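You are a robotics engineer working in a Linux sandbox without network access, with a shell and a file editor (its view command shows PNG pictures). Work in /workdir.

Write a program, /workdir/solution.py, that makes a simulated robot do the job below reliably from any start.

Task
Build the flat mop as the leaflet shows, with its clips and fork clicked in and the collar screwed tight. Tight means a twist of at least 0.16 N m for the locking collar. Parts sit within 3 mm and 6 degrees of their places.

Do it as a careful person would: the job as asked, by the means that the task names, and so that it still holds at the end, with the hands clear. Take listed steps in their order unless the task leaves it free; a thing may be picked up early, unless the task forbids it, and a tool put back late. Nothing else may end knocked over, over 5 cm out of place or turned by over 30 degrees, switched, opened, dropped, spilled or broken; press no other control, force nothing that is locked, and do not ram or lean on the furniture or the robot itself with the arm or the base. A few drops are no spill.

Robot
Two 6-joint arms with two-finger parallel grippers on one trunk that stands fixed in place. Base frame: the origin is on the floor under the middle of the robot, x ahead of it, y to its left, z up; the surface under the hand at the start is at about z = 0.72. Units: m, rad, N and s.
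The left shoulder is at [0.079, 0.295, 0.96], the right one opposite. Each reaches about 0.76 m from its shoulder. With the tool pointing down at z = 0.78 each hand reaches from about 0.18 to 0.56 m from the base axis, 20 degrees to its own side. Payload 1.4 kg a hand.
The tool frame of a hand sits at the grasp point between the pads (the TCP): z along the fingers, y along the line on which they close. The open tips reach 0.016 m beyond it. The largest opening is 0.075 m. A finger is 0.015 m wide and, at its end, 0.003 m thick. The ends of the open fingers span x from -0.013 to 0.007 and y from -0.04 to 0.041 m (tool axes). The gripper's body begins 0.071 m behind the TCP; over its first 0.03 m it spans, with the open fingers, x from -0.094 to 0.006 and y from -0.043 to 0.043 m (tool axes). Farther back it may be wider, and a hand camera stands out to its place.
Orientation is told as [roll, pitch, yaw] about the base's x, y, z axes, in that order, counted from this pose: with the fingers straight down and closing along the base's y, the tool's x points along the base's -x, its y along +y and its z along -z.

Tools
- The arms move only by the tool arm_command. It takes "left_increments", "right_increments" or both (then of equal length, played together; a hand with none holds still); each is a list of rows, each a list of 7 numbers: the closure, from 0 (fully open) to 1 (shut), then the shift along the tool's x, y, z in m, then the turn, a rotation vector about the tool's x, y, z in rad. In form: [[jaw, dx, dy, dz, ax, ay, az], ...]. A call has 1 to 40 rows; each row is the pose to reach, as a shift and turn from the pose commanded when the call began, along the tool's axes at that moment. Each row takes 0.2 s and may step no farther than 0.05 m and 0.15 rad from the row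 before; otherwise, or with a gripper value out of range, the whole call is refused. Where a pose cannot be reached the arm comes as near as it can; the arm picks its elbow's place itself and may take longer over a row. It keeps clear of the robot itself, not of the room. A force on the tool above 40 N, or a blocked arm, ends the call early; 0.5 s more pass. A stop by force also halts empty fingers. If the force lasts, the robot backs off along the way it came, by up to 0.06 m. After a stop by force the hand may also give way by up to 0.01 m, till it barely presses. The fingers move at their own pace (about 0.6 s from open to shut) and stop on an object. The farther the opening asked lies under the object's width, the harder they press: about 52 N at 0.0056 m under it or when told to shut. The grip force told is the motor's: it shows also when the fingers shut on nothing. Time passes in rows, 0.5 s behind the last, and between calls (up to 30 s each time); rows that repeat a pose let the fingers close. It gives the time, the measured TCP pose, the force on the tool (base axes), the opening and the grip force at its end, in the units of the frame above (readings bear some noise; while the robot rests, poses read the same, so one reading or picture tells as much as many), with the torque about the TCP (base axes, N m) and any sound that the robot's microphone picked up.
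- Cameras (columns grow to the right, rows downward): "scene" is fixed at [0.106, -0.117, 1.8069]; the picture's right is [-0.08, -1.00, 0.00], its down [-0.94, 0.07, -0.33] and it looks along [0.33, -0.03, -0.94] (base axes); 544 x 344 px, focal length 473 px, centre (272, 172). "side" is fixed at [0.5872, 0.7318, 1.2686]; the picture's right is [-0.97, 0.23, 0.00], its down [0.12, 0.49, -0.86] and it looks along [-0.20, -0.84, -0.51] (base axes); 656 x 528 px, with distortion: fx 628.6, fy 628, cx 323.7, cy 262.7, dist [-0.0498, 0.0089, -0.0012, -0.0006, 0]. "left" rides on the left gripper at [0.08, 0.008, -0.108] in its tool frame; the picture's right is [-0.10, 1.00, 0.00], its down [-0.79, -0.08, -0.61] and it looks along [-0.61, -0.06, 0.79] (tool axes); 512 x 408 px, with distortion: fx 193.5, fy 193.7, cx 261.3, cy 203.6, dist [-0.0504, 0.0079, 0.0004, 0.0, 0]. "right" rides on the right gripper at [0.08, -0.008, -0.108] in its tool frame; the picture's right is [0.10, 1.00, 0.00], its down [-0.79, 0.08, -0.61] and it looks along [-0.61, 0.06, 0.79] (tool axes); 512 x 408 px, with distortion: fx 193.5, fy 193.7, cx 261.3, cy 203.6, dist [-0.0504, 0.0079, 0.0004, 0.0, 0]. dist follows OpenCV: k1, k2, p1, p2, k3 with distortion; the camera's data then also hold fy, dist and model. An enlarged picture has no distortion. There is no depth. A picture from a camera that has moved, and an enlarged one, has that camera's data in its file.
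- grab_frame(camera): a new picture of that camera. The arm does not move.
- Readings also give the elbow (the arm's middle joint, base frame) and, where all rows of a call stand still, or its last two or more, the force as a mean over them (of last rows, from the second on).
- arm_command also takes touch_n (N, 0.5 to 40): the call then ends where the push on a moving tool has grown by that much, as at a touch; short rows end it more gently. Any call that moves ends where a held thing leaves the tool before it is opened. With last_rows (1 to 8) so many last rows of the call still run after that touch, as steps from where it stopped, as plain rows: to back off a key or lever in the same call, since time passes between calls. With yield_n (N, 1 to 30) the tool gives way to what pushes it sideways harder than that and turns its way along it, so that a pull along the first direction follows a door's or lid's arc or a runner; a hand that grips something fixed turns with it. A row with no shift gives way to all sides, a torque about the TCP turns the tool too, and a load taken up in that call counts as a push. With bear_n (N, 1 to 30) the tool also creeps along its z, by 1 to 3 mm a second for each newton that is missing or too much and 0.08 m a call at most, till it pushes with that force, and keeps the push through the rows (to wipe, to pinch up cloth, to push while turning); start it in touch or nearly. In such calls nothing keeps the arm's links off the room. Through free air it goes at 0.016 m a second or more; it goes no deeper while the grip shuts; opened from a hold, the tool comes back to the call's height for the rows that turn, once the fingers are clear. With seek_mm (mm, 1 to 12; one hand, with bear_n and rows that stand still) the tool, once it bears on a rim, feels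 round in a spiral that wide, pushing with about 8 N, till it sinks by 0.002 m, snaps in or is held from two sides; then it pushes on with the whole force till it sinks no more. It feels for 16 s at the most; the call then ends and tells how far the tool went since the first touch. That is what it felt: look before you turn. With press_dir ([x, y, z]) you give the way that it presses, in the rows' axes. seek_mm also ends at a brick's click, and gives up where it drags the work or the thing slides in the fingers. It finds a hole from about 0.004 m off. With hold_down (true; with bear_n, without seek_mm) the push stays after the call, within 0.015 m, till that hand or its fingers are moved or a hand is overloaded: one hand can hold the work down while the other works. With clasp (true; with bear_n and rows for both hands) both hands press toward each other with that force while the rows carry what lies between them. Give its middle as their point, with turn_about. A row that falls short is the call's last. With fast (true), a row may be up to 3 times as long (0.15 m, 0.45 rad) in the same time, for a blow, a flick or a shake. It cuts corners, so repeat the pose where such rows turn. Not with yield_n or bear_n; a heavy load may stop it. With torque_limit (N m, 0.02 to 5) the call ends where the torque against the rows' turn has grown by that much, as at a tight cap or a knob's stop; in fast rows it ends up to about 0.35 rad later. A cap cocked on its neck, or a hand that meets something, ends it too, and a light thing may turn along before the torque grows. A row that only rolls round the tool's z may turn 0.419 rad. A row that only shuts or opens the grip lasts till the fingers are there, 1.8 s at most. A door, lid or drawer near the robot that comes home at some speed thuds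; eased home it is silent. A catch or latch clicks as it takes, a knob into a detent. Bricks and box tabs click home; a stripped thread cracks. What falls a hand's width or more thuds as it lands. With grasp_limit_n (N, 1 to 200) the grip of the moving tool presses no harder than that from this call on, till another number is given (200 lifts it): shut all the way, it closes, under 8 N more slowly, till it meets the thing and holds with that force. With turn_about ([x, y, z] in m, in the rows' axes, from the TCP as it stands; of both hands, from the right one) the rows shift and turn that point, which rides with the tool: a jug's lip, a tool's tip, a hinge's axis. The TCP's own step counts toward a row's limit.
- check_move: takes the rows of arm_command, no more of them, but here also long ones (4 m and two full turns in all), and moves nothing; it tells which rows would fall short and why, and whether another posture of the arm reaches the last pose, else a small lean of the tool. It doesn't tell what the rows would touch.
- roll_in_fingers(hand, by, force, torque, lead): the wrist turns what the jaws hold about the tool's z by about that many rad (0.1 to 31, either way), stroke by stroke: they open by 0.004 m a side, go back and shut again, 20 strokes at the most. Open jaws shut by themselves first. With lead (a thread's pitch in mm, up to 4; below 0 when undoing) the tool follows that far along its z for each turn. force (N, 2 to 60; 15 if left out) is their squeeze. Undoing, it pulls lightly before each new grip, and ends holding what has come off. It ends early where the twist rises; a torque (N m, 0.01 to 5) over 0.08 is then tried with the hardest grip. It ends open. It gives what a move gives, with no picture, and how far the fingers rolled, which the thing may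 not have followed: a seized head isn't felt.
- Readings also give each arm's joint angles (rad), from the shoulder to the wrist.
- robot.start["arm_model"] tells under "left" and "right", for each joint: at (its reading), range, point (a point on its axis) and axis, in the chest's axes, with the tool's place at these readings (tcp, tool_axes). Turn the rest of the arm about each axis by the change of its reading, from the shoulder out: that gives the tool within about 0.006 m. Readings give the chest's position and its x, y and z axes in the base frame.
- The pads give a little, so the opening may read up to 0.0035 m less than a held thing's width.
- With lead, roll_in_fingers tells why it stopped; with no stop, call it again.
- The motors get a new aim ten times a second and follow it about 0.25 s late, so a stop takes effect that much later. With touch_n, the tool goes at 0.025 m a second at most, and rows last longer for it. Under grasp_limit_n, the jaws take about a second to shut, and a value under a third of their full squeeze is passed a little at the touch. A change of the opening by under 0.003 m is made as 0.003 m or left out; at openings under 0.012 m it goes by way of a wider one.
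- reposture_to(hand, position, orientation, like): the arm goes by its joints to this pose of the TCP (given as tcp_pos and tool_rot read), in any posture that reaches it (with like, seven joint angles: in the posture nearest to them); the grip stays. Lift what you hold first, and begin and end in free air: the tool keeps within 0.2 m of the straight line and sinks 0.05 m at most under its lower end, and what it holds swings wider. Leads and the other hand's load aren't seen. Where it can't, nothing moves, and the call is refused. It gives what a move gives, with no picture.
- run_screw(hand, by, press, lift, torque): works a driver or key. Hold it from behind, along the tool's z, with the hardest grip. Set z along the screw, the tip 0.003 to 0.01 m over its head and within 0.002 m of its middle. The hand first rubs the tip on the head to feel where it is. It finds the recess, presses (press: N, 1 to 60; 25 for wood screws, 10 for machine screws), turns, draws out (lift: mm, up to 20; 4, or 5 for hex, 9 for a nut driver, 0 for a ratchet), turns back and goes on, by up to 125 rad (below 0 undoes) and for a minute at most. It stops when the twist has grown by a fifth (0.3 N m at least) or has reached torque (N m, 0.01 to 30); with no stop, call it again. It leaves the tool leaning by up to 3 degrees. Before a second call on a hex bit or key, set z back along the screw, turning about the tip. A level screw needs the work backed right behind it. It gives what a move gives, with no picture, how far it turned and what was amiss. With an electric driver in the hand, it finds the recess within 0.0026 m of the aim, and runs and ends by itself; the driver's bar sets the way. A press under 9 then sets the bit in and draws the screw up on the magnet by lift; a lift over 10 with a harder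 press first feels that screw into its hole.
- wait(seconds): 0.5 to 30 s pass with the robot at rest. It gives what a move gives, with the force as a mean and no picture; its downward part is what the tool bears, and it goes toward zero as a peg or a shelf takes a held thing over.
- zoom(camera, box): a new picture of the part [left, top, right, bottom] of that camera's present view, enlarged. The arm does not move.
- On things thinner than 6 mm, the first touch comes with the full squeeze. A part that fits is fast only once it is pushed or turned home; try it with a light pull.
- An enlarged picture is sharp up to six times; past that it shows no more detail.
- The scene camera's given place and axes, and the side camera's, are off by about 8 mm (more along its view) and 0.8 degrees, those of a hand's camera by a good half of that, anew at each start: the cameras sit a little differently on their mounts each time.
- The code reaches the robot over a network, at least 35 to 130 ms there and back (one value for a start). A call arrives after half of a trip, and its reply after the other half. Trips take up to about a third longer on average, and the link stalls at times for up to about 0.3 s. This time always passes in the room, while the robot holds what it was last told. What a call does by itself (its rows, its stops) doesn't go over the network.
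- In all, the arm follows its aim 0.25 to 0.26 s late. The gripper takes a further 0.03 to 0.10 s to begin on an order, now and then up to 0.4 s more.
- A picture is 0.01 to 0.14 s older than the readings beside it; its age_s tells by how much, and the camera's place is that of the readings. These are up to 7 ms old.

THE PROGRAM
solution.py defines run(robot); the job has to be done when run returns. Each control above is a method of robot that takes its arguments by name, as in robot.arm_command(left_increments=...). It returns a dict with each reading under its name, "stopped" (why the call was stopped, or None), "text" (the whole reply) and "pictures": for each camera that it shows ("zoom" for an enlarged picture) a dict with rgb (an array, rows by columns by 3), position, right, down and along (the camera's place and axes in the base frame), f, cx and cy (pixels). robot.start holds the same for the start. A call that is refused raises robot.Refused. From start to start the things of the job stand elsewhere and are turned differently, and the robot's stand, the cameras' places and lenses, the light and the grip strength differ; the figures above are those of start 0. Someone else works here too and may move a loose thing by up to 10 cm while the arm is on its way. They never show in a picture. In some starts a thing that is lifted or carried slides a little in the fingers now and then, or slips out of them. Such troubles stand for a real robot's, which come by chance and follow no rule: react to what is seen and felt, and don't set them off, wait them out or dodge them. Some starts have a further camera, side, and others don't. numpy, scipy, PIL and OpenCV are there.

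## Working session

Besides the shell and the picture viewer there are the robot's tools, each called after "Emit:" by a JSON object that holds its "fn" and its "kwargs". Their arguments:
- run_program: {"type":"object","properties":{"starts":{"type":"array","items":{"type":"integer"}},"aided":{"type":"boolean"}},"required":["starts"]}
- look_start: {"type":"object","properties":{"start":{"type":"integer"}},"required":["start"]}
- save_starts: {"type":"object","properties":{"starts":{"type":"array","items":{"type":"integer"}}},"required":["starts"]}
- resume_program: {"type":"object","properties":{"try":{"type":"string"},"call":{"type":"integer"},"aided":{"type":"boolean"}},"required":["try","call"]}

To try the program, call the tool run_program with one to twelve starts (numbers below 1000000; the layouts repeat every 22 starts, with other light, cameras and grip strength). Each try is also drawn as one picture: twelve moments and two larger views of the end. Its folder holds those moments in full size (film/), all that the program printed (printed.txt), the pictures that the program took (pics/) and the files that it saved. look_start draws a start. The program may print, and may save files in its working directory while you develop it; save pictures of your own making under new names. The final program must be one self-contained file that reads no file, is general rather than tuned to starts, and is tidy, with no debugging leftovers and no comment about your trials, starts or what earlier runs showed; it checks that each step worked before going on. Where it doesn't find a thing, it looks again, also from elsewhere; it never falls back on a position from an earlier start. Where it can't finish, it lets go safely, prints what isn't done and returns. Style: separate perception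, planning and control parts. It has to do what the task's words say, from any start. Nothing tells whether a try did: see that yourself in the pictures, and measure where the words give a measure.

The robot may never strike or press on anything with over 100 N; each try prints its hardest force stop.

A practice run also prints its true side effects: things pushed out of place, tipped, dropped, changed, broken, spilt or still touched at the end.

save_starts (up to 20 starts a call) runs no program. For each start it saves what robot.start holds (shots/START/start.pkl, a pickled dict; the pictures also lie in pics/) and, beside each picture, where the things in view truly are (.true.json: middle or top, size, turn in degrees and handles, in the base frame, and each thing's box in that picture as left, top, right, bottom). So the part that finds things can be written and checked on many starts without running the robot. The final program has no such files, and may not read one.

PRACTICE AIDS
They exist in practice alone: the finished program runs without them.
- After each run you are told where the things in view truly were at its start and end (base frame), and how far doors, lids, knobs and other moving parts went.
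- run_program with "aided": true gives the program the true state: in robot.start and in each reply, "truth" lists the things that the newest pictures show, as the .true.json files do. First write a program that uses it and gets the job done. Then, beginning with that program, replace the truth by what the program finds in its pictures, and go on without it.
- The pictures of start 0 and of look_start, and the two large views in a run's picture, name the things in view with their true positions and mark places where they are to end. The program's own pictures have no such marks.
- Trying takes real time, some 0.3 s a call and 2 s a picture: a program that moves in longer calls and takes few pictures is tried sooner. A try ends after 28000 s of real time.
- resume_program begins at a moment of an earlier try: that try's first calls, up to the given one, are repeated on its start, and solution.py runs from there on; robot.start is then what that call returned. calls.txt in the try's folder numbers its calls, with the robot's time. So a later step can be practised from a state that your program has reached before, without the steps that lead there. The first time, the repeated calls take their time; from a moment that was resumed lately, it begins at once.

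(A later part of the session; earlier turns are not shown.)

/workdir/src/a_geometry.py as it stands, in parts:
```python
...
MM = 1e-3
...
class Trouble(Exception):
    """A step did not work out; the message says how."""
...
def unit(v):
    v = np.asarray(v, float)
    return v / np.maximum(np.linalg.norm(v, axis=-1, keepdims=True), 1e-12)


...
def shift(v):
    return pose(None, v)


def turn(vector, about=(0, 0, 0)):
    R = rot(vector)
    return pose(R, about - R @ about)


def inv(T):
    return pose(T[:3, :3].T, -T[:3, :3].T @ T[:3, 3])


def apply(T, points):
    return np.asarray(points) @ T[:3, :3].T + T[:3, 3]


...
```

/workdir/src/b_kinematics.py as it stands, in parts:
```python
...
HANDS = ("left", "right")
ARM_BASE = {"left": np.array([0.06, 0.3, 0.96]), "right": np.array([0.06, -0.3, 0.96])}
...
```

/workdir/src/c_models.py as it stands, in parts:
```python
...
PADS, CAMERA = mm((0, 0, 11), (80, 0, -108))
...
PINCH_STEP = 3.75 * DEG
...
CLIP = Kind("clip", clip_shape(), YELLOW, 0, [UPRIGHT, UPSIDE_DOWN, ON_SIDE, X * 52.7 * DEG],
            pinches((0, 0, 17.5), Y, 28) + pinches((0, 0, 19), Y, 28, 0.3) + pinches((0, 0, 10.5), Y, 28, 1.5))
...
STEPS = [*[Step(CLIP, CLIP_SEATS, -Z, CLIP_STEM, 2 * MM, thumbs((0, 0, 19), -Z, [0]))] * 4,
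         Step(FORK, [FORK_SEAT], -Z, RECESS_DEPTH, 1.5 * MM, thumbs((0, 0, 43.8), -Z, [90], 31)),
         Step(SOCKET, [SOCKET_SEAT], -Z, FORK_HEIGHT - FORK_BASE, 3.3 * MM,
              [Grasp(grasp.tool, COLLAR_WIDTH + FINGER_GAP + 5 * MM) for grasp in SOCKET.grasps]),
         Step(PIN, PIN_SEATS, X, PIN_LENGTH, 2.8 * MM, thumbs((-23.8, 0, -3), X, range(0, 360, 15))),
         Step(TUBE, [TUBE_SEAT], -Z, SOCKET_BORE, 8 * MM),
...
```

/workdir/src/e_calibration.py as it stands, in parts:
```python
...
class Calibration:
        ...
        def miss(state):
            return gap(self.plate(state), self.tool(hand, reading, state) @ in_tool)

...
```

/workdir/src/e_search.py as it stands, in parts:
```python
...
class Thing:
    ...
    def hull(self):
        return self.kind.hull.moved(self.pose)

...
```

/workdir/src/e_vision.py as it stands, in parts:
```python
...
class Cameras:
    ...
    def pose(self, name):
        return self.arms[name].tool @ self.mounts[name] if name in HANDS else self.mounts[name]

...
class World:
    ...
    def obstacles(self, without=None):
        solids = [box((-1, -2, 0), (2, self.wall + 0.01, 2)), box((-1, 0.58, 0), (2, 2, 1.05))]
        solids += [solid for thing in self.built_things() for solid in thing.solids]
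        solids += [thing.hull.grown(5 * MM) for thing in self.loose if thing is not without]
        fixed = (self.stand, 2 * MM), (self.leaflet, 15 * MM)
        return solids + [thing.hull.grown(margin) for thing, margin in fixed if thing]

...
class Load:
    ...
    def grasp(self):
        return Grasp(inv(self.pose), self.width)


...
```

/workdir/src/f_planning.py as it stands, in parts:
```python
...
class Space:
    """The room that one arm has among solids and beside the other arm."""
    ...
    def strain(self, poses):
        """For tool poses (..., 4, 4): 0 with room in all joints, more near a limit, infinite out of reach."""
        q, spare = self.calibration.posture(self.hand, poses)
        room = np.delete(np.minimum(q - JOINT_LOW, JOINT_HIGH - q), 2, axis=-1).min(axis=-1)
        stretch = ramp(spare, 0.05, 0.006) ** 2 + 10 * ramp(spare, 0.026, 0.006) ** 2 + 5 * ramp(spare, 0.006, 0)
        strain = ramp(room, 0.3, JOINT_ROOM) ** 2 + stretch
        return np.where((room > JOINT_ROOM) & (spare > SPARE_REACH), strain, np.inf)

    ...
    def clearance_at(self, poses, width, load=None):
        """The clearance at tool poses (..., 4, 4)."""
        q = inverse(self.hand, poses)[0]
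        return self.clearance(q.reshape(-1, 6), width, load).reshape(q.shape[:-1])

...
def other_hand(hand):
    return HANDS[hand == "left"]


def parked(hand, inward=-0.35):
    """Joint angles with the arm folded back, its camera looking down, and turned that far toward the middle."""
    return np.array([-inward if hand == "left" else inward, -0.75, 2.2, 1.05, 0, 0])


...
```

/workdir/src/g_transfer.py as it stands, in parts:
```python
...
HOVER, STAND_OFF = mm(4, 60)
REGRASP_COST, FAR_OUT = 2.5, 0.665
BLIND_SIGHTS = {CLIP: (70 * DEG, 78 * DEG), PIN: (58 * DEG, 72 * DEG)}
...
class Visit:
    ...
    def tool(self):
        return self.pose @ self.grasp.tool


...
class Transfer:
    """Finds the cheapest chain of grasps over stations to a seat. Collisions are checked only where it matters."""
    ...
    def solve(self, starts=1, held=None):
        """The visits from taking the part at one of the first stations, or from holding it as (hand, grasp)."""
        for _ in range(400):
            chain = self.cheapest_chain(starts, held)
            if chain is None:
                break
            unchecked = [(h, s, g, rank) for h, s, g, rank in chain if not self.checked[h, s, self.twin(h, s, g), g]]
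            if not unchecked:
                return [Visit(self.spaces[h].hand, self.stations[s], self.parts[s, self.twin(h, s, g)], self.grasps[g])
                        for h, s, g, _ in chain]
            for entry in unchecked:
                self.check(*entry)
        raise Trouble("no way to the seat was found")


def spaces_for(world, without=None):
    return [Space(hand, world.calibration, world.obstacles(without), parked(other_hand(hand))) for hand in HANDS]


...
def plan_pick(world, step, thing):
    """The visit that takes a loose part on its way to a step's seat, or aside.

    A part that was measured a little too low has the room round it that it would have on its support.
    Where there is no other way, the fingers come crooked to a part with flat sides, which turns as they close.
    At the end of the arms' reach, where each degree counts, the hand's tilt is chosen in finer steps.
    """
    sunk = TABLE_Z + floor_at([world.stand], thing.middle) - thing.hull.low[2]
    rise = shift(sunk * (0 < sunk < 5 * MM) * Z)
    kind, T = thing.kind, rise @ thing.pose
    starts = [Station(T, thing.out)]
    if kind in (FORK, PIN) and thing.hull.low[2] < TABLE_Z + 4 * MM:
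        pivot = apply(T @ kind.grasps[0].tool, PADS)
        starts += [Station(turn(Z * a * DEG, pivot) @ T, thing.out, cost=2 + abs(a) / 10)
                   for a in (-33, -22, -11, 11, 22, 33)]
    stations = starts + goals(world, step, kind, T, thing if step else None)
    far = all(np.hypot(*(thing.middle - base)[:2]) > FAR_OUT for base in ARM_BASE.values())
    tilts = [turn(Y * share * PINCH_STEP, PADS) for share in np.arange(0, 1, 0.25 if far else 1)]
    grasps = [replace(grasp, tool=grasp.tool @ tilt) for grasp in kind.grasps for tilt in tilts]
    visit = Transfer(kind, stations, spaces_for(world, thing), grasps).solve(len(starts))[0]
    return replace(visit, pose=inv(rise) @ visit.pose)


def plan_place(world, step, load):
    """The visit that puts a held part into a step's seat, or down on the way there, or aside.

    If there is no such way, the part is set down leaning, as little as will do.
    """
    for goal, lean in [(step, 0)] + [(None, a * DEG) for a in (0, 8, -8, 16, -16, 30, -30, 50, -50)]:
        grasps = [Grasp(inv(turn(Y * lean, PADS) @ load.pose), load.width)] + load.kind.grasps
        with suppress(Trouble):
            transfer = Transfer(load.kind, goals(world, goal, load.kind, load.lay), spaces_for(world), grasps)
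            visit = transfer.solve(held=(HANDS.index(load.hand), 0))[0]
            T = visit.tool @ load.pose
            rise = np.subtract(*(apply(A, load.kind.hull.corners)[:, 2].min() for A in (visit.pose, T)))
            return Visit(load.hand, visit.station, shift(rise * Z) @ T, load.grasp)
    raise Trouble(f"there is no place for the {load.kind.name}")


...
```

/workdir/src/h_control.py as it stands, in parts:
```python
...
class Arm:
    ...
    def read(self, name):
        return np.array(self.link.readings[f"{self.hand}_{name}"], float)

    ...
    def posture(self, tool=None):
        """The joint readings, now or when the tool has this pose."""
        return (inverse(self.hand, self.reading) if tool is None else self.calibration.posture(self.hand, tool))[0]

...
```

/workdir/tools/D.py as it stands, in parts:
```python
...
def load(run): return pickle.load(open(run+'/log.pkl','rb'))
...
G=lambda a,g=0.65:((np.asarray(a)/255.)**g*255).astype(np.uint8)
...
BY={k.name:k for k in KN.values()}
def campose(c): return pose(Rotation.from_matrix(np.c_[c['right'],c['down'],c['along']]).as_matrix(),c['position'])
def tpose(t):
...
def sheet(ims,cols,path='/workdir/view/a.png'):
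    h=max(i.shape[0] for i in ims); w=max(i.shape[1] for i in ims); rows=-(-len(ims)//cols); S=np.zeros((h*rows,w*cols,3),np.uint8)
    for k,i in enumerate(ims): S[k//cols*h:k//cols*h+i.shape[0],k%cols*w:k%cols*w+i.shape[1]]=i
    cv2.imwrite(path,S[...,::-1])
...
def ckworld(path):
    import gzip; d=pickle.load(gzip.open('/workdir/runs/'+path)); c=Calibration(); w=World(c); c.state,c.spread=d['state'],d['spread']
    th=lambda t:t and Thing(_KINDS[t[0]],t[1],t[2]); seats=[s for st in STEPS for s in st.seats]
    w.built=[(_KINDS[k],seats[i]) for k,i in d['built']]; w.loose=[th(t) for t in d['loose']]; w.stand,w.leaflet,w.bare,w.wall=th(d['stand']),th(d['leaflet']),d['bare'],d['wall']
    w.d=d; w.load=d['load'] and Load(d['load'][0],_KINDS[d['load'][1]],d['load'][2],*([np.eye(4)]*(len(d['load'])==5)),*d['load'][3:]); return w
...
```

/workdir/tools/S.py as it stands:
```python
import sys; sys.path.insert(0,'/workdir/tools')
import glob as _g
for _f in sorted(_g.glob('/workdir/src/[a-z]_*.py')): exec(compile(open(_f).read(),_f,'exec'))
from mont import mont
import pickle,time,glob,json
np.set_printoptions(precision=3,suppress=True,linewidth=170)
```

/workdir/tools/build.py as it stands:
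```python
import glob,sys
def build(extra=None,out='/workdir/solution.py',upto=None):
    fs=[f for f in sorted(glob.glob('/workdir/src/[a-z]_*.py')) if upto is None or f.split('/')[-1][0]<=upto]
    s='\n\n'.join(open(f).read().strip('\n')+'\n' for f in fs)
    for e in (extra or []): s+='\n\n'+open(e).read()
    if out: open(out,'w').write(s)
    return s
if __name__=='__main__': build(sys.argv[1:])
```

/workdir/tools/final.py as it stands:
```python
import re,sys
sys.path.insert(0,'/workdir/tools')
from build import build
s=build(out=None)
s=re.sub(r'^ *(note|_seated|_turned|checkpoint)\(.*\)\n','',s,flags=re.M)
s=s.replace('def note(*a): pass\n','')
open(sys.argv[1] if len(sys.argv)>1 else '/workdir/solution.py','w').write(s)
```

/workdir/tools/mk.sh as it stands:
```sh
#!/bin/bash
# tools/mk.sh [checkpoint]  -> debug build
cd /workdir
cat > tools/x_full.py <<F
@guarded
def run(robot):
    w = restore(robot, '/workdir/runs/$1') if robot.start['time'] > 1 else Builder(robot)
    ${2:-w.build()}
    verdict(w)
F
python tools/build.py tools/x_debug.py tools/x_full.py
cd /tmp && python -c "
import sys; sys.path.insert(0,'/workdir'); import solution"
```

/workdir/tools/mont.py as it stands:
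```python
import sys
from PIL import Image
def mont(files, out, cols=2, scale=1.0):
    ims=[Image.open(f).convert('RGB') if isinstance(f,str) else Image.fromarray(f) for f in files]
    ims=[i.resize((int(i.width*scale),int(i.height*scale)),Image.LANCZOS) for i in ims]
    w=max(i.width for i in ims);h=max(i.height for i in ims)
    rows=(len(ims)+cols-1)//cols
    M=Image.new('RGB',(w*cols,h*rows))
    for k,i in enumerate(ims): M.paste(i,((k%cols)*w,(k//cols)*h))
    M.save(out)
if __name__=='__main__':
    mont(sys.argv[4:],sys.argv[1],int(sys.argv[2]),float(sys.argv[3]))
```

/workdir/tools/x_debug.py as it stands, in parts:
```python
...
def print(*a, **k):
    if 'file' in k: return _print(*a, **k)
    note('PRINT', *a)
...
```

```bash
cd /workdir && python - <<'E'
p='src/g_transfer.py'; s=open(p).read()
a=s.index('    far = all('); b=s.index('def plan_place')
s=s[:a]+'''    far = all(np.hypot(*(thing.middle - base)[:2]) > FAR_OUT for base in ARM_BASE.values())
    for splits in (1, 4) if far else (1,):
        tilts = [turn(Y * k * PINCH_STEP / splits, PADS) for k in range(splits)]
        grasps = [replace(grasp, tool=grasp.tool @ tilt) for grasp in kind.grasps for tilt in tilts]
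        with suppress(Trouble):
            visit = Transfer(kind, stations, spaces_for(world, thing), grasps).solve(len(starts))[0]
            return replace(visit, pose=inv(rise) @ visit.pose)
    raise Trouble(f"no hand can take the {kind.name}")


'''+s[b:]
s=s.replace('''    Where there is no other way, the fingers come crooked to a part with flat sides, which turns as they close.
    At the end of the arms' reach, where each degree counts, the hand's tilt is chosen in finer steps.
''','''    Where there is no other way, the fingers come crooked to a part with flat sides, which turns as they close,
    and the hand's tilt is chosen in finer steps for a part at the end of its reach.
''').replace('2.5, 0.665','2.5, 0.65')
s=s.replace('''        for _ in range(400):
            chain = self.cheapest''','''        for _ in range(max(400, len(self.grasps))):
            chain = self.cheapest''')
open(p,'w').write(s)
E
tools/mk.sh; grep -n "plan \|TROUBLE\|CHECKPOINT" runs/061_start58/log.txt | sed -n 9,22p | cut -c1-170; cat > /tmp/tfar2.py <<'E'
from D import *
import S, sys, time
S.note=lambda *a:None
for f in ('061_start54/ck_081.pkl','063_start76/ck_115.pkl','061_start58/ck_190.pkl','062_start68/ck_206.pkl')[int(sys.argv[1])::2]:
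    w=ckworld(f); step=STEPS[len(w.built)]
    t=max((t for t in w.loose if t.kind is step.kind),key=lambda t:min(np.hypot(*(t.middle-b)[:2]) for b in ARM_BASE.values()))
    b=min(ARM_BASE.values(),key=lambda b:np.linalg.norm(t.middle-b)); d=unit((t.middle-b)*(1,1,0)); T0=t.pose
    print(f,t.kind.name,t.middle,[(o.kind.name,round(np.linalg.norm(o.middle-t.middle),3)) for o in w.loose if o is not t and np.linalg.norm(o.middle-t.middle)<0.15])
    for e in (0,3,6,9,12,15):
        t.pose=shift(e*MM*d)@T0; t0=time.time()
        try:
            v=plan_pick(w,step,t); sp=Space(v.hand,w.calibration,w.obstacles(t),parked(other_hand(v.hand)))
            r='tilt %.1f spare %4.1f clear %4.1f'%(np.degrees(np.arccos(-v.tool[2,2])),w.calibration.posture(v.hand,v.tool)[1]*1000,sp.clearance_at(v.tool,v.grasp.width)*1000)
        except Trouble: r='NONE'
        print('  ',f[:11],e,r,'%.1fs'%(time.time()-t0),flush=True)
E
(tools/py /tmp/tfar2.py 0 > /tmp/o0 & tools/py /tmp/tfar2.py 1 > /tmp/o1; wait); cat /tmp/o0 /tmp/o1
```

```text
139:[120 26s] CHECKPOINT step 1
140:[120 29s] plan l0,l0 cost 0.300 at [0.31 0.12 0.75]  spare 188
153:[131 30s] plan l0 cost 0.269 at [0.32 0.03 0.76]  spare 155
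154:[131 30s] CHECKPOINT holding
183:[151 31s] CHECKPOINT step 2
185:[155 33s] plan r26,r26 cost 1.874 at [ 0.62 -0.19  0.75]  spare 37
202:[170 34s] plan r26 cost 1.632 at [0.37 0.03 0.76]  spare 109
203:[170 34s] CHECKPOINT holding
233:[190 35s] CHECKPOINT step 3
235:[192 37s] plan r53,r52,r0,r0 cost 5.818 at [ 0.7  -0.08  0.75]  spare 25
249:[204 39s] plan r52,r0,r0 cost 4.202 at [ 0.42 -0.27  0.74]  spare 97
258:[213 41s] plan r0,r0 cost 0.300 at [ 0.43 -0.27  0.75]  spare 129
272:[225 42s] plan r0 cost 0.493 at [ 0.35 -0.16  0.76]  spare 207
273:[225 42s] CHECKPOINT holding
061_start54/ck_081.pkl clip [0.716 0.082 0.73 ] []
   061_start54 0 tilt 52.6 spare  6.0 clear  6.3 2.7s
   061_start54 3 tilt 52.6 spare  3.0 clear  6.3 2.5s
   061_start54 6 tilt 54.5 spare  5.7 clear  2.4 11.6s
   061_start54 9 tilt 54.5 spare  2.7 clear  2.4 12.1s
   061_start54 12 NONE 1.0s
   061_start54 15 NONE 0.7s
061_start58/ck_190.pkl clip [ 0.703 -0.08   0.731] []
   061_start58 0 NONE 9.4s
   061_start58 3 NONE 8.6s
   061_start58 6 NONE 6.0s
   061_start58 9 NONE 6.3s
   061_start58 12 NONE 6.5s
   061_start58 15 NONE 6.4s
063_start76/ck_115.pkl clip [0.713 0.082 0.73 ] []
   063_start76 0 tilt 52.6 spare  8.2 clear  6.3 2.6s
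   063_start76 3 tilt 52.6 spare  5.2 clear  6.3 2.5s
   063_start76 6 tilt 52.6 spare  2.2 clear  6.3 2.6s
   063_start76 9 tilt 54.5 spare  4.9 clear  2.3 10.9s
   063_start76 12 tilt 54.5 spare  1.9 clear  2.3 10.7s
   063_start76 15 NONE 0.9s
062_start68/ck_206.pkl fork [0.737 0.166 0.737] []
   062_start68 0 tilt 53.2 spare  8.1 clear  3.9 0.4s
   062_start68 3 tilt 53.2 spare  5.1 clear  3.9 0.4s
   062_start68 6 tilt 53.2 spare  2.1 clear  3.9 0.4s
   062_start68 9 tilt 53.2 spare  3.9 clear  3.9 0.4s
   062_start68 12 tilt 54.1 spare  3.7 clear  1.0 1.3s
   062_start68 15 NONE 1.0s
```

```bash
cd /workdir && cat > /tmp/tfar3.py <<'E'
from D import *
import S, sys, time
S.note=lambda *a:None
for f in ('061_start58/ck_190.pkl','054_start36/ck_173.pkl','063_start80/ck_124.pkl','081_start124/ck_218.pkl'):
    w=ckworld(f); step=STEPS[len(w.built)]
    t=max((t for t in w.loose if t.kind is step.kind),key=lambda t:min(np.hypot(*(t.middle-b)[:2]) for b in ARM_BASE.values()))
    print(f,t.middle*1000,'tilt',np.degrees(np.arccos(t.pose[2,2])),'low',t.hull.low[2],'leaflet',w.leaflet.middle,'wall',w.wall)
    for hand in HANDS:
        sp=Space(hand,w.calibration,w.obstacles(t),parked(other_hand(hand)))
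        tools=((t.pose@np.array(CLIP.twins))[:,None]@np.array([g.tool for g in CLIP.grasps])[None]).reshape(-1,4,4)
        ok=np.flatnonzero(np.isfinite(sp.strain(tools))&(tools[:,2,2]<-0.55))
        if not len(ok): continue
        cl=sp.clearance_at(tools[ok],0.048); k=ok[cl.argmax()]
        per=[]
        for s in sp.solids:
            sp2=Space(hand,w.calibration,[],parked(other_hand(hand))); sp2.solids=[s]; per.append(float(sp2.clearance_at(tools[k],0.048)))
        print('  ',hand,len(ok),(cl>0.5*MM).sum(),'best clear %.1f'%(cl.max()*1000),'by',np.argsort(per)[:2],np.sort(per)[:2]*1000,len(per))
E
tools/py /tmp/tfar3.py; sed -n 233,236p runs/061_start58/log.txt | cut -c1-200
```

```text
061_start58/ck_190.pkl [703.417 -80.468 731.387] tilt 52.70049824020869 low 0.72 leaflet [ 0.755 -0.505  0.857] wall -0.7439999999999999
   right 164 0 best clear -2.2 by [2 0] [-2.192 30.   ] 20
054_start36/ck_173.pkl [701.172 -78.223 729.508] tilt 0.08099357059280206 low 0.72 leaflet [ 0.755 -0.506  0.857] wall -0.7469999999999999
   right 45 23 best clear 11.4 by [ 2 15] [11.37  14.636] 20
063_start80/ck_124.pkl [699.35  -72.465 729.509] tilt 0.09430791829114502 low 0.72 leaflet [ 0.752 -0.493  0.857] wall -0.7409999999999999
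   right 45 19 best clear 11.4 by [ 2 14] [11.351 14.065] 19
081_start124/ck_218.pkl [701.611 -81.96  729.527] tilt 0.27242359446229897 low 0.72 leaflet [ 0.756 -0.525  0.855] wall -0.7439999999999999
   right 48 22 best clear 11.3 by [ 2 15] [11.326 22.652] 20
[190 35s] CHECKPOINT step 3
[192 35s]   thing 0.92 0.97 n98 clip err [ 2.3 -0.4  2.5] true [0.701, -0.078, 0.73] yaw 152.0 tilt 0 yaw 7.1
[192 37s] plan r53,r52,r0,r0 cost 5.818 at [ 0.7  -0.08  0.75]  spare 25
[193 37s]   cmd right 1 {} F [-0.2  0.6  1.2] T [-0.01 -0.02  0.  ] w 48.2 | 
```

```bash
cd /workdir && python tools/final.py && python tools/lint.py solution.py; cat runs/0{65,67,75,80,82,84,86}_*/printed.txt | grep -v "clicked in\|is on\.\|twist\|^Done" | sort | uniq -c | sort -rn; for f in runs/0{65,67,75,80,82,84,86}_*/printed.txt; do n=$(grep -c Trouble $f); [ $n -ge 3 ] && echo $f $n; done; for f in runs/0{80,82,84,86}_*/calls.txt; do echo $(wc -l < $f) $f; done | sort -rn | head -5
```

```text
unused top run
2914 lines; over 120: 0 over 125: 0 max 120
     10 Trouble: the right arm finds no free way.
      9 Trouble: the fingers missed the clip.
      8 Trouble: the plate is not where it was.
      8 Trouble: something holds up the right hand.
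      5 Trouble: the clip is not where it was.
      3 Trouble: the fork is not where it was.
      3 Trouble: no hand can take the clip.
      2 Trouble: the socket is not where it was.
      2 Trouble: the pin is not seen in the fingers.
      2 Trouble: the fingers missed the fork.
      2 Trouble: the fingers missed the collar.
      2 Trouble: the collar has slid too far in the fingers.
      1 Trouble: the tube is not where it was.
      1 Trouble: the tube is not in its seat.
      1 Trouble: the right arm stopped in row 4 (right hand): the held thing left the tool; the commanded pose is now the measured one.
      1 Trouble: the right arm stopped in row 18 (right hand): the held thing left the tool; the commanded pose is now the measured one.
      1 Trouble: the pin is not where it was.
      1 Trouble: the pin has slid too far in the fingers.
      1 Trouble: the left arm stopped in row 6 (left hand): the held thing left the tool; the commanded pose is now the measured one.
      1 Trouble: the fingers missed the pin.
      1 Trouble: the collar does not get to its seat.
      1 Trouble: the clip has slid too far in the fingers.
      1 Not done: set the pin square
      1 Not done: fit the tube, fit the collar, tighten the collar, set the pin square
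runs/065_start95/printed.txt 4
runs/067_start21/printed.txt 8
runs/075_start106/printed.txt 11
runs/080_start121/printed.txt 3
runs/082_start133/printed.txt 3
runs/084_start153/printed.txt 11
runs/086_start164/printed.txt 3
1179 runs/082_start137/calls.txt
1093 runs/080_start121/calls.txt
1049 runs/082_start136/calls.txt
1006 runs/086_start162/calls.txt
1003 runs/080_start114/calls.txt
```

```bash
cd /workdir && head -3 runs/086_start162/calls.txt; ls runs/086_start162/pics | head -8; ls runs/086_start162/pics | wc -l; for s in 162 161 167; do echo $s; grep -n "scene" runs/086_start$s/calls.txt | awk '{print $1,$2}' | cut -d: -f2 | tr '\n' ';'; echo; done
```

```text
1 2.9 s arm_command
2 5.5 s arm_command
3 5.6 s zoom
000_left.json
000_left.png
000_right.json
000_right.png
000_scene.json
000_scene.png
000_side.json
000_side.png
456
162

161

167
```

```bash
cd /workdir && cat > /tmp/miss.py <<'E'
from D import *
ims=[]
for run in ('086_start162','086_start161','086_start167'):
    fs=sorted(glob.glob(f'/workdir/runs/{run}/pics/*_zoom.json'),key=lambda f:int(os.path.basename(f).split('_')[0]))
    js=[json.load(open(f)) for f in fs]
    sc=[i for i,j in enumerate(js) if j['position'][2]>1.7]
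    starts=[i for i in sc if i>45 and i-1 not in sc and all(k not in sc for k in range(i-6,i))]
    print(run,[os.path.basename(fs[i]) for i in starts])
    i=starts[0]
    for k in (i-2,i-1):
        im=G(cv2.imread(fs[k][:-4]+'png')[...,::-1]); im=cv2.resize(im,(400,320)); cv2.putText(im,run[-3:]+' '+os.path.basename(fs[k])[:3],(4,22),0,0.7,(255,255,0),2); ims.append(im)
    # the same place in the scene camera before and after
    j=js[i-1]; C=campose(j); ray=C[:3,:3]@np.array([(256-j['cx'])/j['f'],(204-j['cy'])/j['f'],1]); p=C[:3,3]+ray*(0.73-C[2,3])/ray[2]
    for cand in ([k for k in sc if k<i][::-1],[k for k in sc if k>=i]):
        for k in cand:
            j=js[k]; l=apply(inv(campose(j)),p); u,v=j['cx']+j['f']*l[0]/l[2],j['cy']+j['f']*l[1]/l[2]; im=cv2.imread(fs[k][:-4]+'png')[...,::-1]
            r=j['f']*0.13
            if j['f']>700 and r*.6<u<im.shape[1]-r*.6 and r*.4<v<im.shape[0]-r*.4:
                im=cv2.resize(cv2.getRectSubPix(G(im),(int(2*r),int(1.6*r)),(u,v)),(400,320)); cv2.drawMarker(im,(200,160),(255,0,255),0,14,1); cv2.putText(im,os.path.basename(fs[k])[:3],(4,22),0,0.7,(255,255,0),2); ims.append(im); break
        else: ims.append(np.zeros((320,400,3),np.uint8))
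sheet(ims,4,'/tmp/miss.png')
E
tools/py /tmp/miss.py
```

```text
086_start162 ['136_zoom.json']
086_start161 ['356_zoom.json', '544_zoom.json']
086_start167 ['285_zoom.json']
```

View /tmp/miss.png

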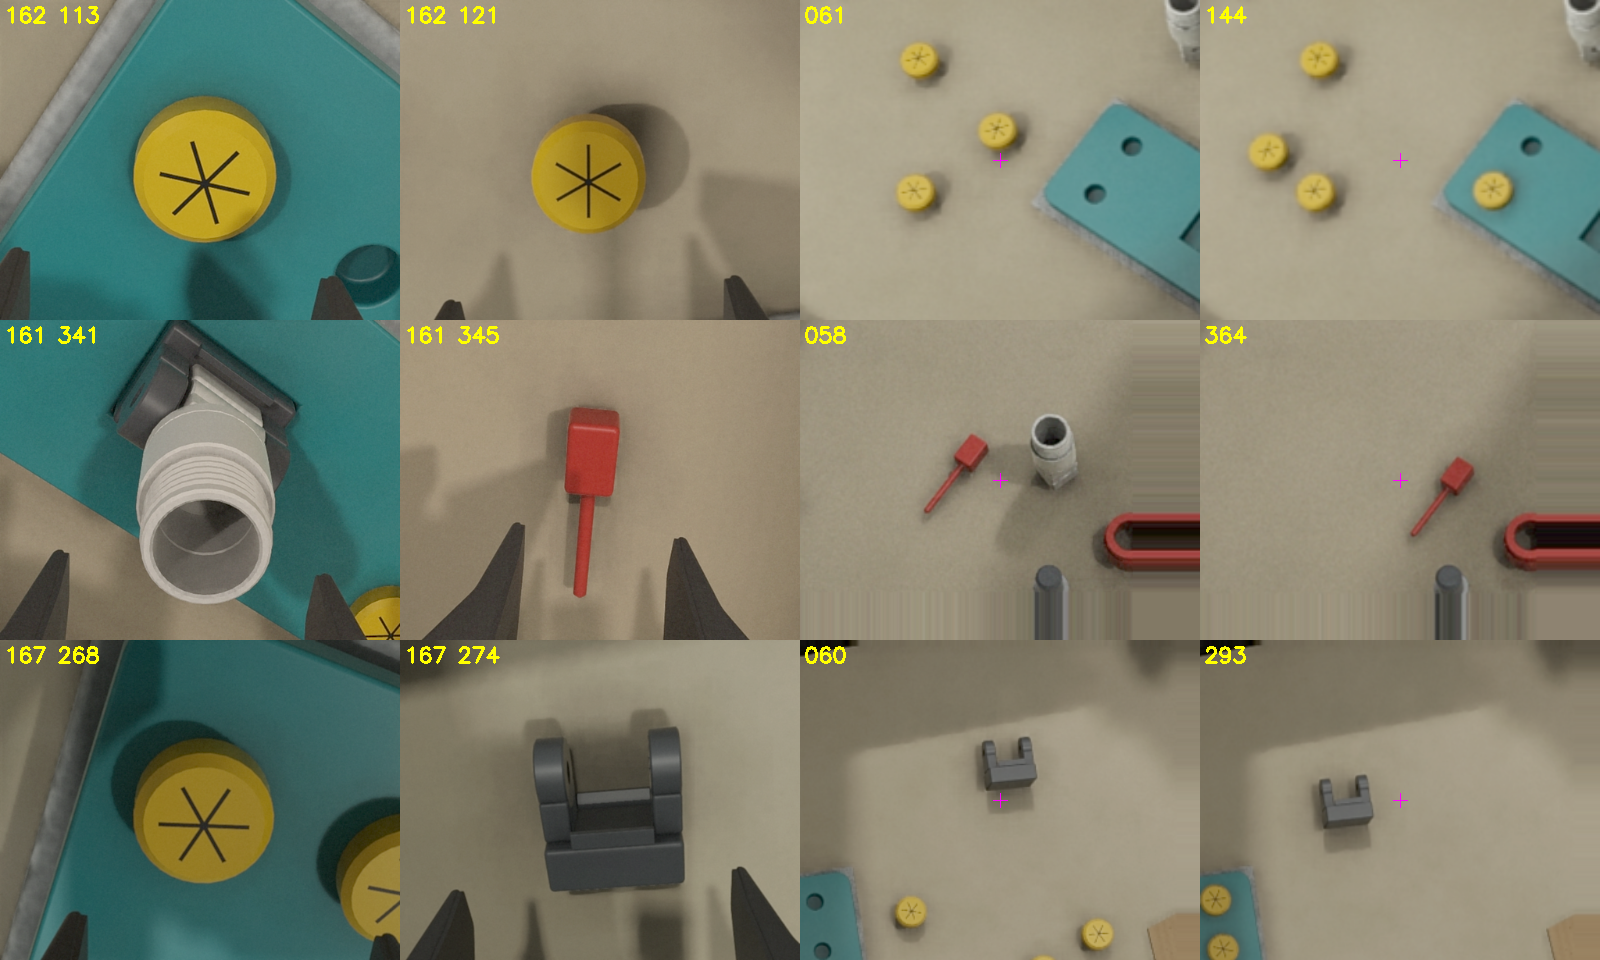

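```bash
cd /workdir && python tools/final.py && python tools/lint.py solution.py; cp solution.py final_088.py; rm -rf src_bak_088; cp -r src src_bak_088; diff final_086.py final_088.py
```

```text
unused top run
2914 lines; over 120: 0 over 125: 0 max 120
464a465,467
> PINCH_STEP = 3.75 * DEG
> 
> 
475c478
<     R = align(Y, axis) @ spins(Y, np.arange(0, 360, 3.75) * DEG)
---
>     R = align(Y, axis) @ spins(Y, np.arange(0, 2 * np.pi - 1e-6, PINCH_STEP))
1438c1441
< JOINT_ROOM, SPARE_REACH, ACROSS = 0.05, 0.006, np.cos(58 * DEG)
---
> JOINT_ROOM, SPARE_REACH, ACROSS = 0.05, 1.5 * MM, np.cos(58 * DEG)
1459c1462
<         stretch = ramp(spare, 0.05, SPARE_REACH) ** 2 + 10 * ramp(spare, 0.026, SPARE_REACH) ** 2
---
>         stretch = ramp(spare, 0.05, 0.006) ** 2 + 10 * ramp(spare, 0.026, 0.006) ** 2 + 5 * ramp(spare, 0.006, 0)
1587c1590
< REGRASP_COST = 2.5
---
> REGRASP_COST, FAR_OUT = 2.5, 0.65
1726c1729
<         for _ in range(400):
---
>         for _ in range(max(400, len(self.grasps))):
1755c1758,1759
<     Where there is no other way, the fingers come crooked to a part with flat sides, which turns as they close.
---
>     Where there is no other way, the fingers come crooked to a part with flat sides, which turns as they close,
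>     and the hand's tilt is chosen in finer steps for a part at the end of its reach.
1766,1767c1770,1777
<     visit = Transfer(kind, stations, spaces_for(world, thing), kind.grasps).solve(len(starts))[0]
<     return replace(visit, pose=inv(rise) @ visit.pose)
---
>     far = all(np.hypot(*(thing.middle - base)[:2]) > FAR_OUT for base in ARM_BASE.values())
>     for splits in (1, 4) if far else (1,):
>         tilts = [turn(Y * k * PINCH_STEP / splits, PADS) for k in range(splits)]
>         grasps = [replace(grasp, tool=grasp.tool @ tilt) for grasp in kind.grasps for tilt in tilts]
>         with suppress(Trouble):
>             visit = Transfer(kind, stations, spaces_for(world, thing), grasps).solve(len(starts))[0]
>             return replace(visit, pose=inv(rise) @ visit.pose)
>     raise Trouble(f"no hand can take the {kind.name}")
```

Emit:
{"fn": "run_program", "kwargs": {"starts": [186,168,169,170,171,173,174,176,177,178,179,180]}}

```text
start 186: the program ran to its end; ended at 1431 s after 868 calls; force stops 0; side effects: none; picture: runs/088_start186/film.png
truly, at the start (base frame, m): mop plate middle [0.434, -0.162, 0.729], turned 30.0 degrees; handle socket middle [0.457, -0.32, 0.759], turned 105.0 degrees; pivot pin middle [0.716, -0.194, 0.728], turned 158.0 degrees; handle tube middle [0.549, -0.399, 0.834], turned -110.0 degrees; cloth clip middle [0.499, 0.085, 0.73], turned -88.0 degrees; cloth clip middle [0.441, 0.045, 0.73], turned -83.0 degrees; cloth clip middle [0.621, -0.092, 0.73], turned 168.0 degrees; cloth clip middle [0.72, 0.083, 0.73], turned 35.0 degrees; swivel fork middle [0.356, 0.121, 0.736], turned 83.0 degrees; locking collar middle [0.31, -0.406, 0.733], turned 99.0 degrees; brown card box lid flap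 middle [0.533, 0.275, 0.721], turned to 0.0 degrees (shut 90.0, open 0.0); handle stand middle [0.549, -0.399, 0.745], turned -110.0 degrees; brown card box right lid wing middle [0.432, 0.371, 0.721], turned to 0.0 degrees (shut 90.0, open 0.0); brown card box lid middle [0.533, 0.374, 0.721], turned to 0.0 degrees (shut 90.0, open 0.0)
truly, at the end (base frame, m): mop plate middle [0.432, -0.165, 0.729], turned 30.0 degrees; handle socket middle [0.432, -0.165, 0.783], turned 25.0 degrees; pivot pin middle [0.441, -0.159, 0.762], turned 28.0 degrees; handle tube middle [0.431, -0.165, 0.888], turned 132.0 degrees; cloth clip middle [0.525, -0.137, 0.739], turned 115.0 degrees; cloth clip middle [0.36, -0.232, 0.739], turned 25.0 degrees; cloth clip middle [0.503, -0.097, 0.739], turned 173.0 degrees; cloth clip middle [0.338, -0.192, 0.739], turned 112.0 degrees; swivel fork middle [0.432, -0.165, 0.751], turned 28.0 degrees; locking collar middle [0.432, -0.165, 0.817], turned 11.0 degrees; brown card box right lid wing middle [0.432, 0.371, 0.721], turned to 0.0 degrees (shut 90.0, open 0.0); brown card box right back ear middle [0.422, 0.478, 0.721], turned to 0.0 degrees (shut 90.0, open 0.0); handle stand middle [0.549, -0.4, 0.745], turned -110.0 degrees; brown card box right side middle [0.422, 0.587, 0.721], turned to 0.0 degrees (shut 90.0, open 0.0); brown card box lid middle [0.533, 0.374, 0.721], turned to 0.0 degrees (shut 90.0, open 0.0); brown card box lid flap middle [0.533, 0.275, 0.721], turned to 0.0 degrees (shut 90.0, open 0.0)
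truly, parts that move: brown card box lid flap turns from 90 (shut) to 0 (open) degrees: 0 at the start, 0 to 0 on the way, 0 at the end; brown card box right lid wing turns from 90 (shut) to 0 (open) degrees: 0 at the start, 0 to 0 on the way, 0 at the end; brown card box lid turns from 90 (shut) to 0 (open) degrees: 0 at the start, 0 to 0 on the way, 0 at the end; brown card box right back ear turns from 90 (shut) to 0 (open) degrees: 0 at the start, 0 to 0 on the way, 0 at the end; brown card box right side turns from 90 (shut) to 0 (open) degrees: 0 at the start, 0 to 0 on the way, 0 at the end; brown card box left lid wing turns from 90 (shut) to 0 (open) degrees: 0 at the start, 0 to 0 on the way, 0 at the end; brown card box back wall turns from 90 (shut) to 0 (open) degrees: -0 at the start, -0 to -0 on the way, -0 at the end; brown card box left back ear turns from 90 (shut) to 0 (open) degrees: 0 at the start, 0 to 0 on the way, 0 at the end
The clip has clicked in.
The clip has clicked in.
The clip has clicked in.
The clip has clicked in.
The fork has clicked in.
The socket is on.
The pin is on.
The tube is on.
The collar is on.
The collar has taken a twist of 0.24 N m.
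Done.

start 168: the program ran to its end; ended at 1559 s after 977 calls; force stops 0; side effects: none; picture: runs/088_start168/film.png
truly, at the start (base frame, m): mop plate middle [0.361, -0.063, 0.729], turned 101.0 degrees; handle socket middle [0.529, -0.49, 0.759], turned -115.0 degrees; pivot pin middle [0.513, -0.134, 0.728], turned -142.0 degrees; handle tube middle [0.581, -0.301, 0.834], turned -69.0 degrees; cloth clip middle [0.527, -0.202, 0.73], turned -1.0 degrees; cloth clip middle [0.624, -0.187, 0.73], turned 148.0 degrees; cloth clip middle [0.322, 0.168, 0.73], turned -55.0 degrees; cloth clip middle [0.701, -0.078, 0.73], turned 152.0 degrees; swivel fork middle [0.628, 0.168, 0.736], turned -105.0 degrees; locking collar middle [0.314, -0.265, 0.733], turned -151.0 degrees; brown card box lid flap middle [0.533, 0.275, 0.721], turned to 0.0 degrees (shut 90.0, open 0.0); brown card box right lid wing middle [0.432, 0.371, 0.721], turned to 0.0 degrees (shut 90.0, open 0.0); brown card box lid middle [0.533, 0.374, 0.721], turned to 0.0 degrees (shut 90.0, open 0.0); brown card box right back ear middle [0.422, 0.478, 0.721], turned to 0.0 degrees (shut 90.0, open 0.0); brown card box left lid wing middle [0.634, 0.371, 0.721], turned to 0.0 degrees (shut 90.0, open 0.0); brown card box back wall middle [0.533, 0.478, 0.721], turned to -0.0 degrees (shut 90.0, open 0.0)
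truly, at the end (base frame, m): mop plate middle [0.36, -0.064, 0.729], turned 100.0 degrees; handle socket middle [0.36, -0.064, 0.783], turned -83.0 degrees; pivot pin middle [0.362, -0.075, 0.762], turned -80.0 degrees; handle tube middle [0.36, -0.064, 0.888], turned -26.0 degrees; cloth clip middle [0.354, -0.162, 0.739], turned -160.0 degrees; cloth clip middle [0.321, 0.025, 0.739], turned 106.0 degrees; cloth clip middle [0.366, 0.033, 0.739], turned -155.0 degrees; cloth clip middle [0.399, -0.154, 0.739], turned 37.0 degrees; swivel fork middle [0.36, -0.064, 0.751], turned 100.0 degrees; locking collar middle [0.36, -0.064, 0.817], turned 19.0 degrees; brown card box right lid wing middle [0.432, 0.371, 0.721], turned to 0.0 degrees (shut 90.0, open 0.0); brown card box right back ear middle [0.422, 0.478, 0.721], turned to 0.0 degrees (shut 90.0, open 0.0); brown card box right side middle [0.422, 0.587, 0.721], turned to 0.0 degrees (shut 90.0, open 0.0); brown card box lid middle [0.533, 0.374, 0.721], turned to 0.0 degrees (shut 90.0, open 0.0); brown card box lid flap middle [0.533, 0.275, 0.721], turned to 0.0 degrees (shut 90.0, open 0.0); brown card box back wall middle [0.533, 0.478, 0.721], turned to -0.0 degrees (shut 90.0, open 0.0)
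truly, parts that move: brown card box lid flap turns from 90 (shut) to 0 (open) degrees: 0 at the start, 0 to 0 on the way, 0 at the end; brown card box right lid wing turns from 90 (shut) to 0 (open) degrees: 0 at the start, 0 to 0 on the way, 0 at the end; brown card box lid turns from 90 (shut) to 0 (open) degrees: 0 at the start, 0 to 0 on the way, 0 at the end; brown card box right back ear turns from 90 (shut) to 0 (open) degrees: 0 at the start, 0 to 0 on the way, 0 at the end; brown card box left lid wing turns from 90 (shut) to 0 (open) degrees: 0 at the start, 0 to 0 on the way, 0 at the end; brown card box back wall turns from 90 (shut) to 0 (open) degrees: -0 at the start, -0 to -0 on the way, -0 at the end; brown card box right side turns from 90 (shut) to 0 (open) degrees: 0 at the start, 0 to 0 on the way, 0 at the end; brown card box left back ear turns from 90 (shut) to 0 (open) degrees: 0 at the start, 0 to 0 on the way, 0 at the end
The clip has clicked in.
The clip has clicked in.
The clip has clicked in.
The clip has clicked in.
The fork has clicked in.
The socket is on.
The pin is on.
The tube is on.
The collar is on.
The collar has taken a twist of 0.23 N m.
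Done.

start 169: the program ran to its end; ended at 1421 s after 869 calls; force stops 0; side effects: none; picture: runs/088_start169/film.png
truly, at the start (base frame, m): mop plate middle [0.336, -0.196, 0.729], turned 100.0 degrees; handle socket middle [0.271, -0.532, 0.759], turned 78.0 degrees; pivot pin middle [0.371, -0.461, 0.728], turned 5.0 degrees; handle tube middle [0.477, -0.374, 0.834], turned -86.0 degrees; cloth clip middle [0.535, -0.153, 0.73], turned -170.0 degrees; cloth clip middle [0.571, -0.287, 0.73], turned 52.0 degrees; cloth clip middle [0.496, -0.262, 0.73], turned -126.0 degrees; cloth clip middle [0.582, 0.064, 0.73], turned 173.0 degrees; swivel fork middle [0.459, -0.04, 0.736], turned -127.0 degrees; locking collar middle [0.401, -0.595, 0.733], turned -150.0 degrees; handle stand middle [0.477, -0.374, 0.745], turned -86.0 degrees; brown card box lid flap middle [0.533, 0.175, 0.721], turned to 0.0 degrees (shut 90.0, open 0.0); brown card box right lid wing middle [0.432, 0.271, 0.721], turned to 0.0 degrees (shut 90.0, open 0.0); brown card box lid middle [0.533, 0.274, 0.721], turned to 0.0 degrees (shut 90.0, open 0.0)
truly, at the end (base frame, m): mop plate middle [0.336, -0.195, 0.729], turned 99.0 degrees; handle socket middle [0.336, -0.195, 0.783], turned 95.0 degrees; pivot pin middle [0.334, -0.184, 0.762], turned 98.0 degrees; handle tube middle [0.336, -0.195, 0.888], turned -50.0 degrees; cloth clip middle [0.327, -0.293, 0.739], turned -27.0 degrees; cloth clip middle [0.344, -0.098, 0.739], turned -47.0 degrees; cloth clip middle [0.373, -0.286, 0.739], turned -88.0 degrees; cloth clip middle [0.299, -0.105, 0.739], turned 120.0 degrees; swivel fork middle [0.336, -0.195, 0.751], turned 98.0 degrees;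 locking collar middle [0.336, -0.195, 0.817], turned 153.0 degrees; brown card box right back ear middle [0.422, 0.378, 0.721], turned to 0.0 degrees (shut 90.0, open 0.0); brown card box right lid wing middle [0.432, 0.271, 0.721], turned to 0.0 degrees (shut 90.0, open 0.0); brown card box right side middle [0.422, 0.487, 0.721], turned to 0.0 degrees (shut 90.0, open 0.0); handle stand middle [0.477, -0.373, 0.745], turned -86.0 degrees; brown card box right front ear middle [0.422, 0.596, 0.721], turned to -0.0 degrees (shut 90.0, open 0.0); brown card box back wall middle [0.533, 0.378, 0.721], turned to -0.0 degrees (shut 90.0, open 0.0)
truly, parts that move: brown card box lid flap turns from 90 (shut) to 0 (open) degrees: 0 at the start, 0 to 0 on the way, 0 at the end; brown card box right lid wing turns from 90 (shut) to 0 (open) degrees: 0 at the start, 0 to 0 on the way, 0 at the end; brown card box lid turns from 90 (shut) to 0 (open) degrees: 0 at the start, 0 to 0 on the way, 0 at the end; brown card box right back ear turns from 90 (shut) to 0 (open) degrees: 0 at the start, 0 to 0 on the way, 0 at the end; brown card box right side turns from 90 (shut) to 0 (open) degrees: 0 at the start, 0 to 0 on the way, 0 at the end; brown card box back wall turns from 90 (shut) to 0 (open) degrees: -0 at the start, -0 to -0 on the way, -0 at the end; brown card box right front ear turns from 90 (shut) to 0 (open) degrees: -0 at the start, -0 to -0 on the way, -0 at the end; brown card box left lid wing turns from 90 (shut) to 0 (open) degrees: 0 at the start, 0 to 0 on the way, 0 at the end
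The clip has clicked in.
The clip has clicked in.
The clip has clicked in.
The clip has clicked in.
The fork has clicked in.
The socket is on.
The pin is on.
The tube is on.
The collar is on.
The collar has taken a twist of 0.22 N m.
Done.

start 170: the program ran to its end; ended at 1407 s after 859 calls; force stops 0; side effects: none; picture: runs/088_start170/film.png
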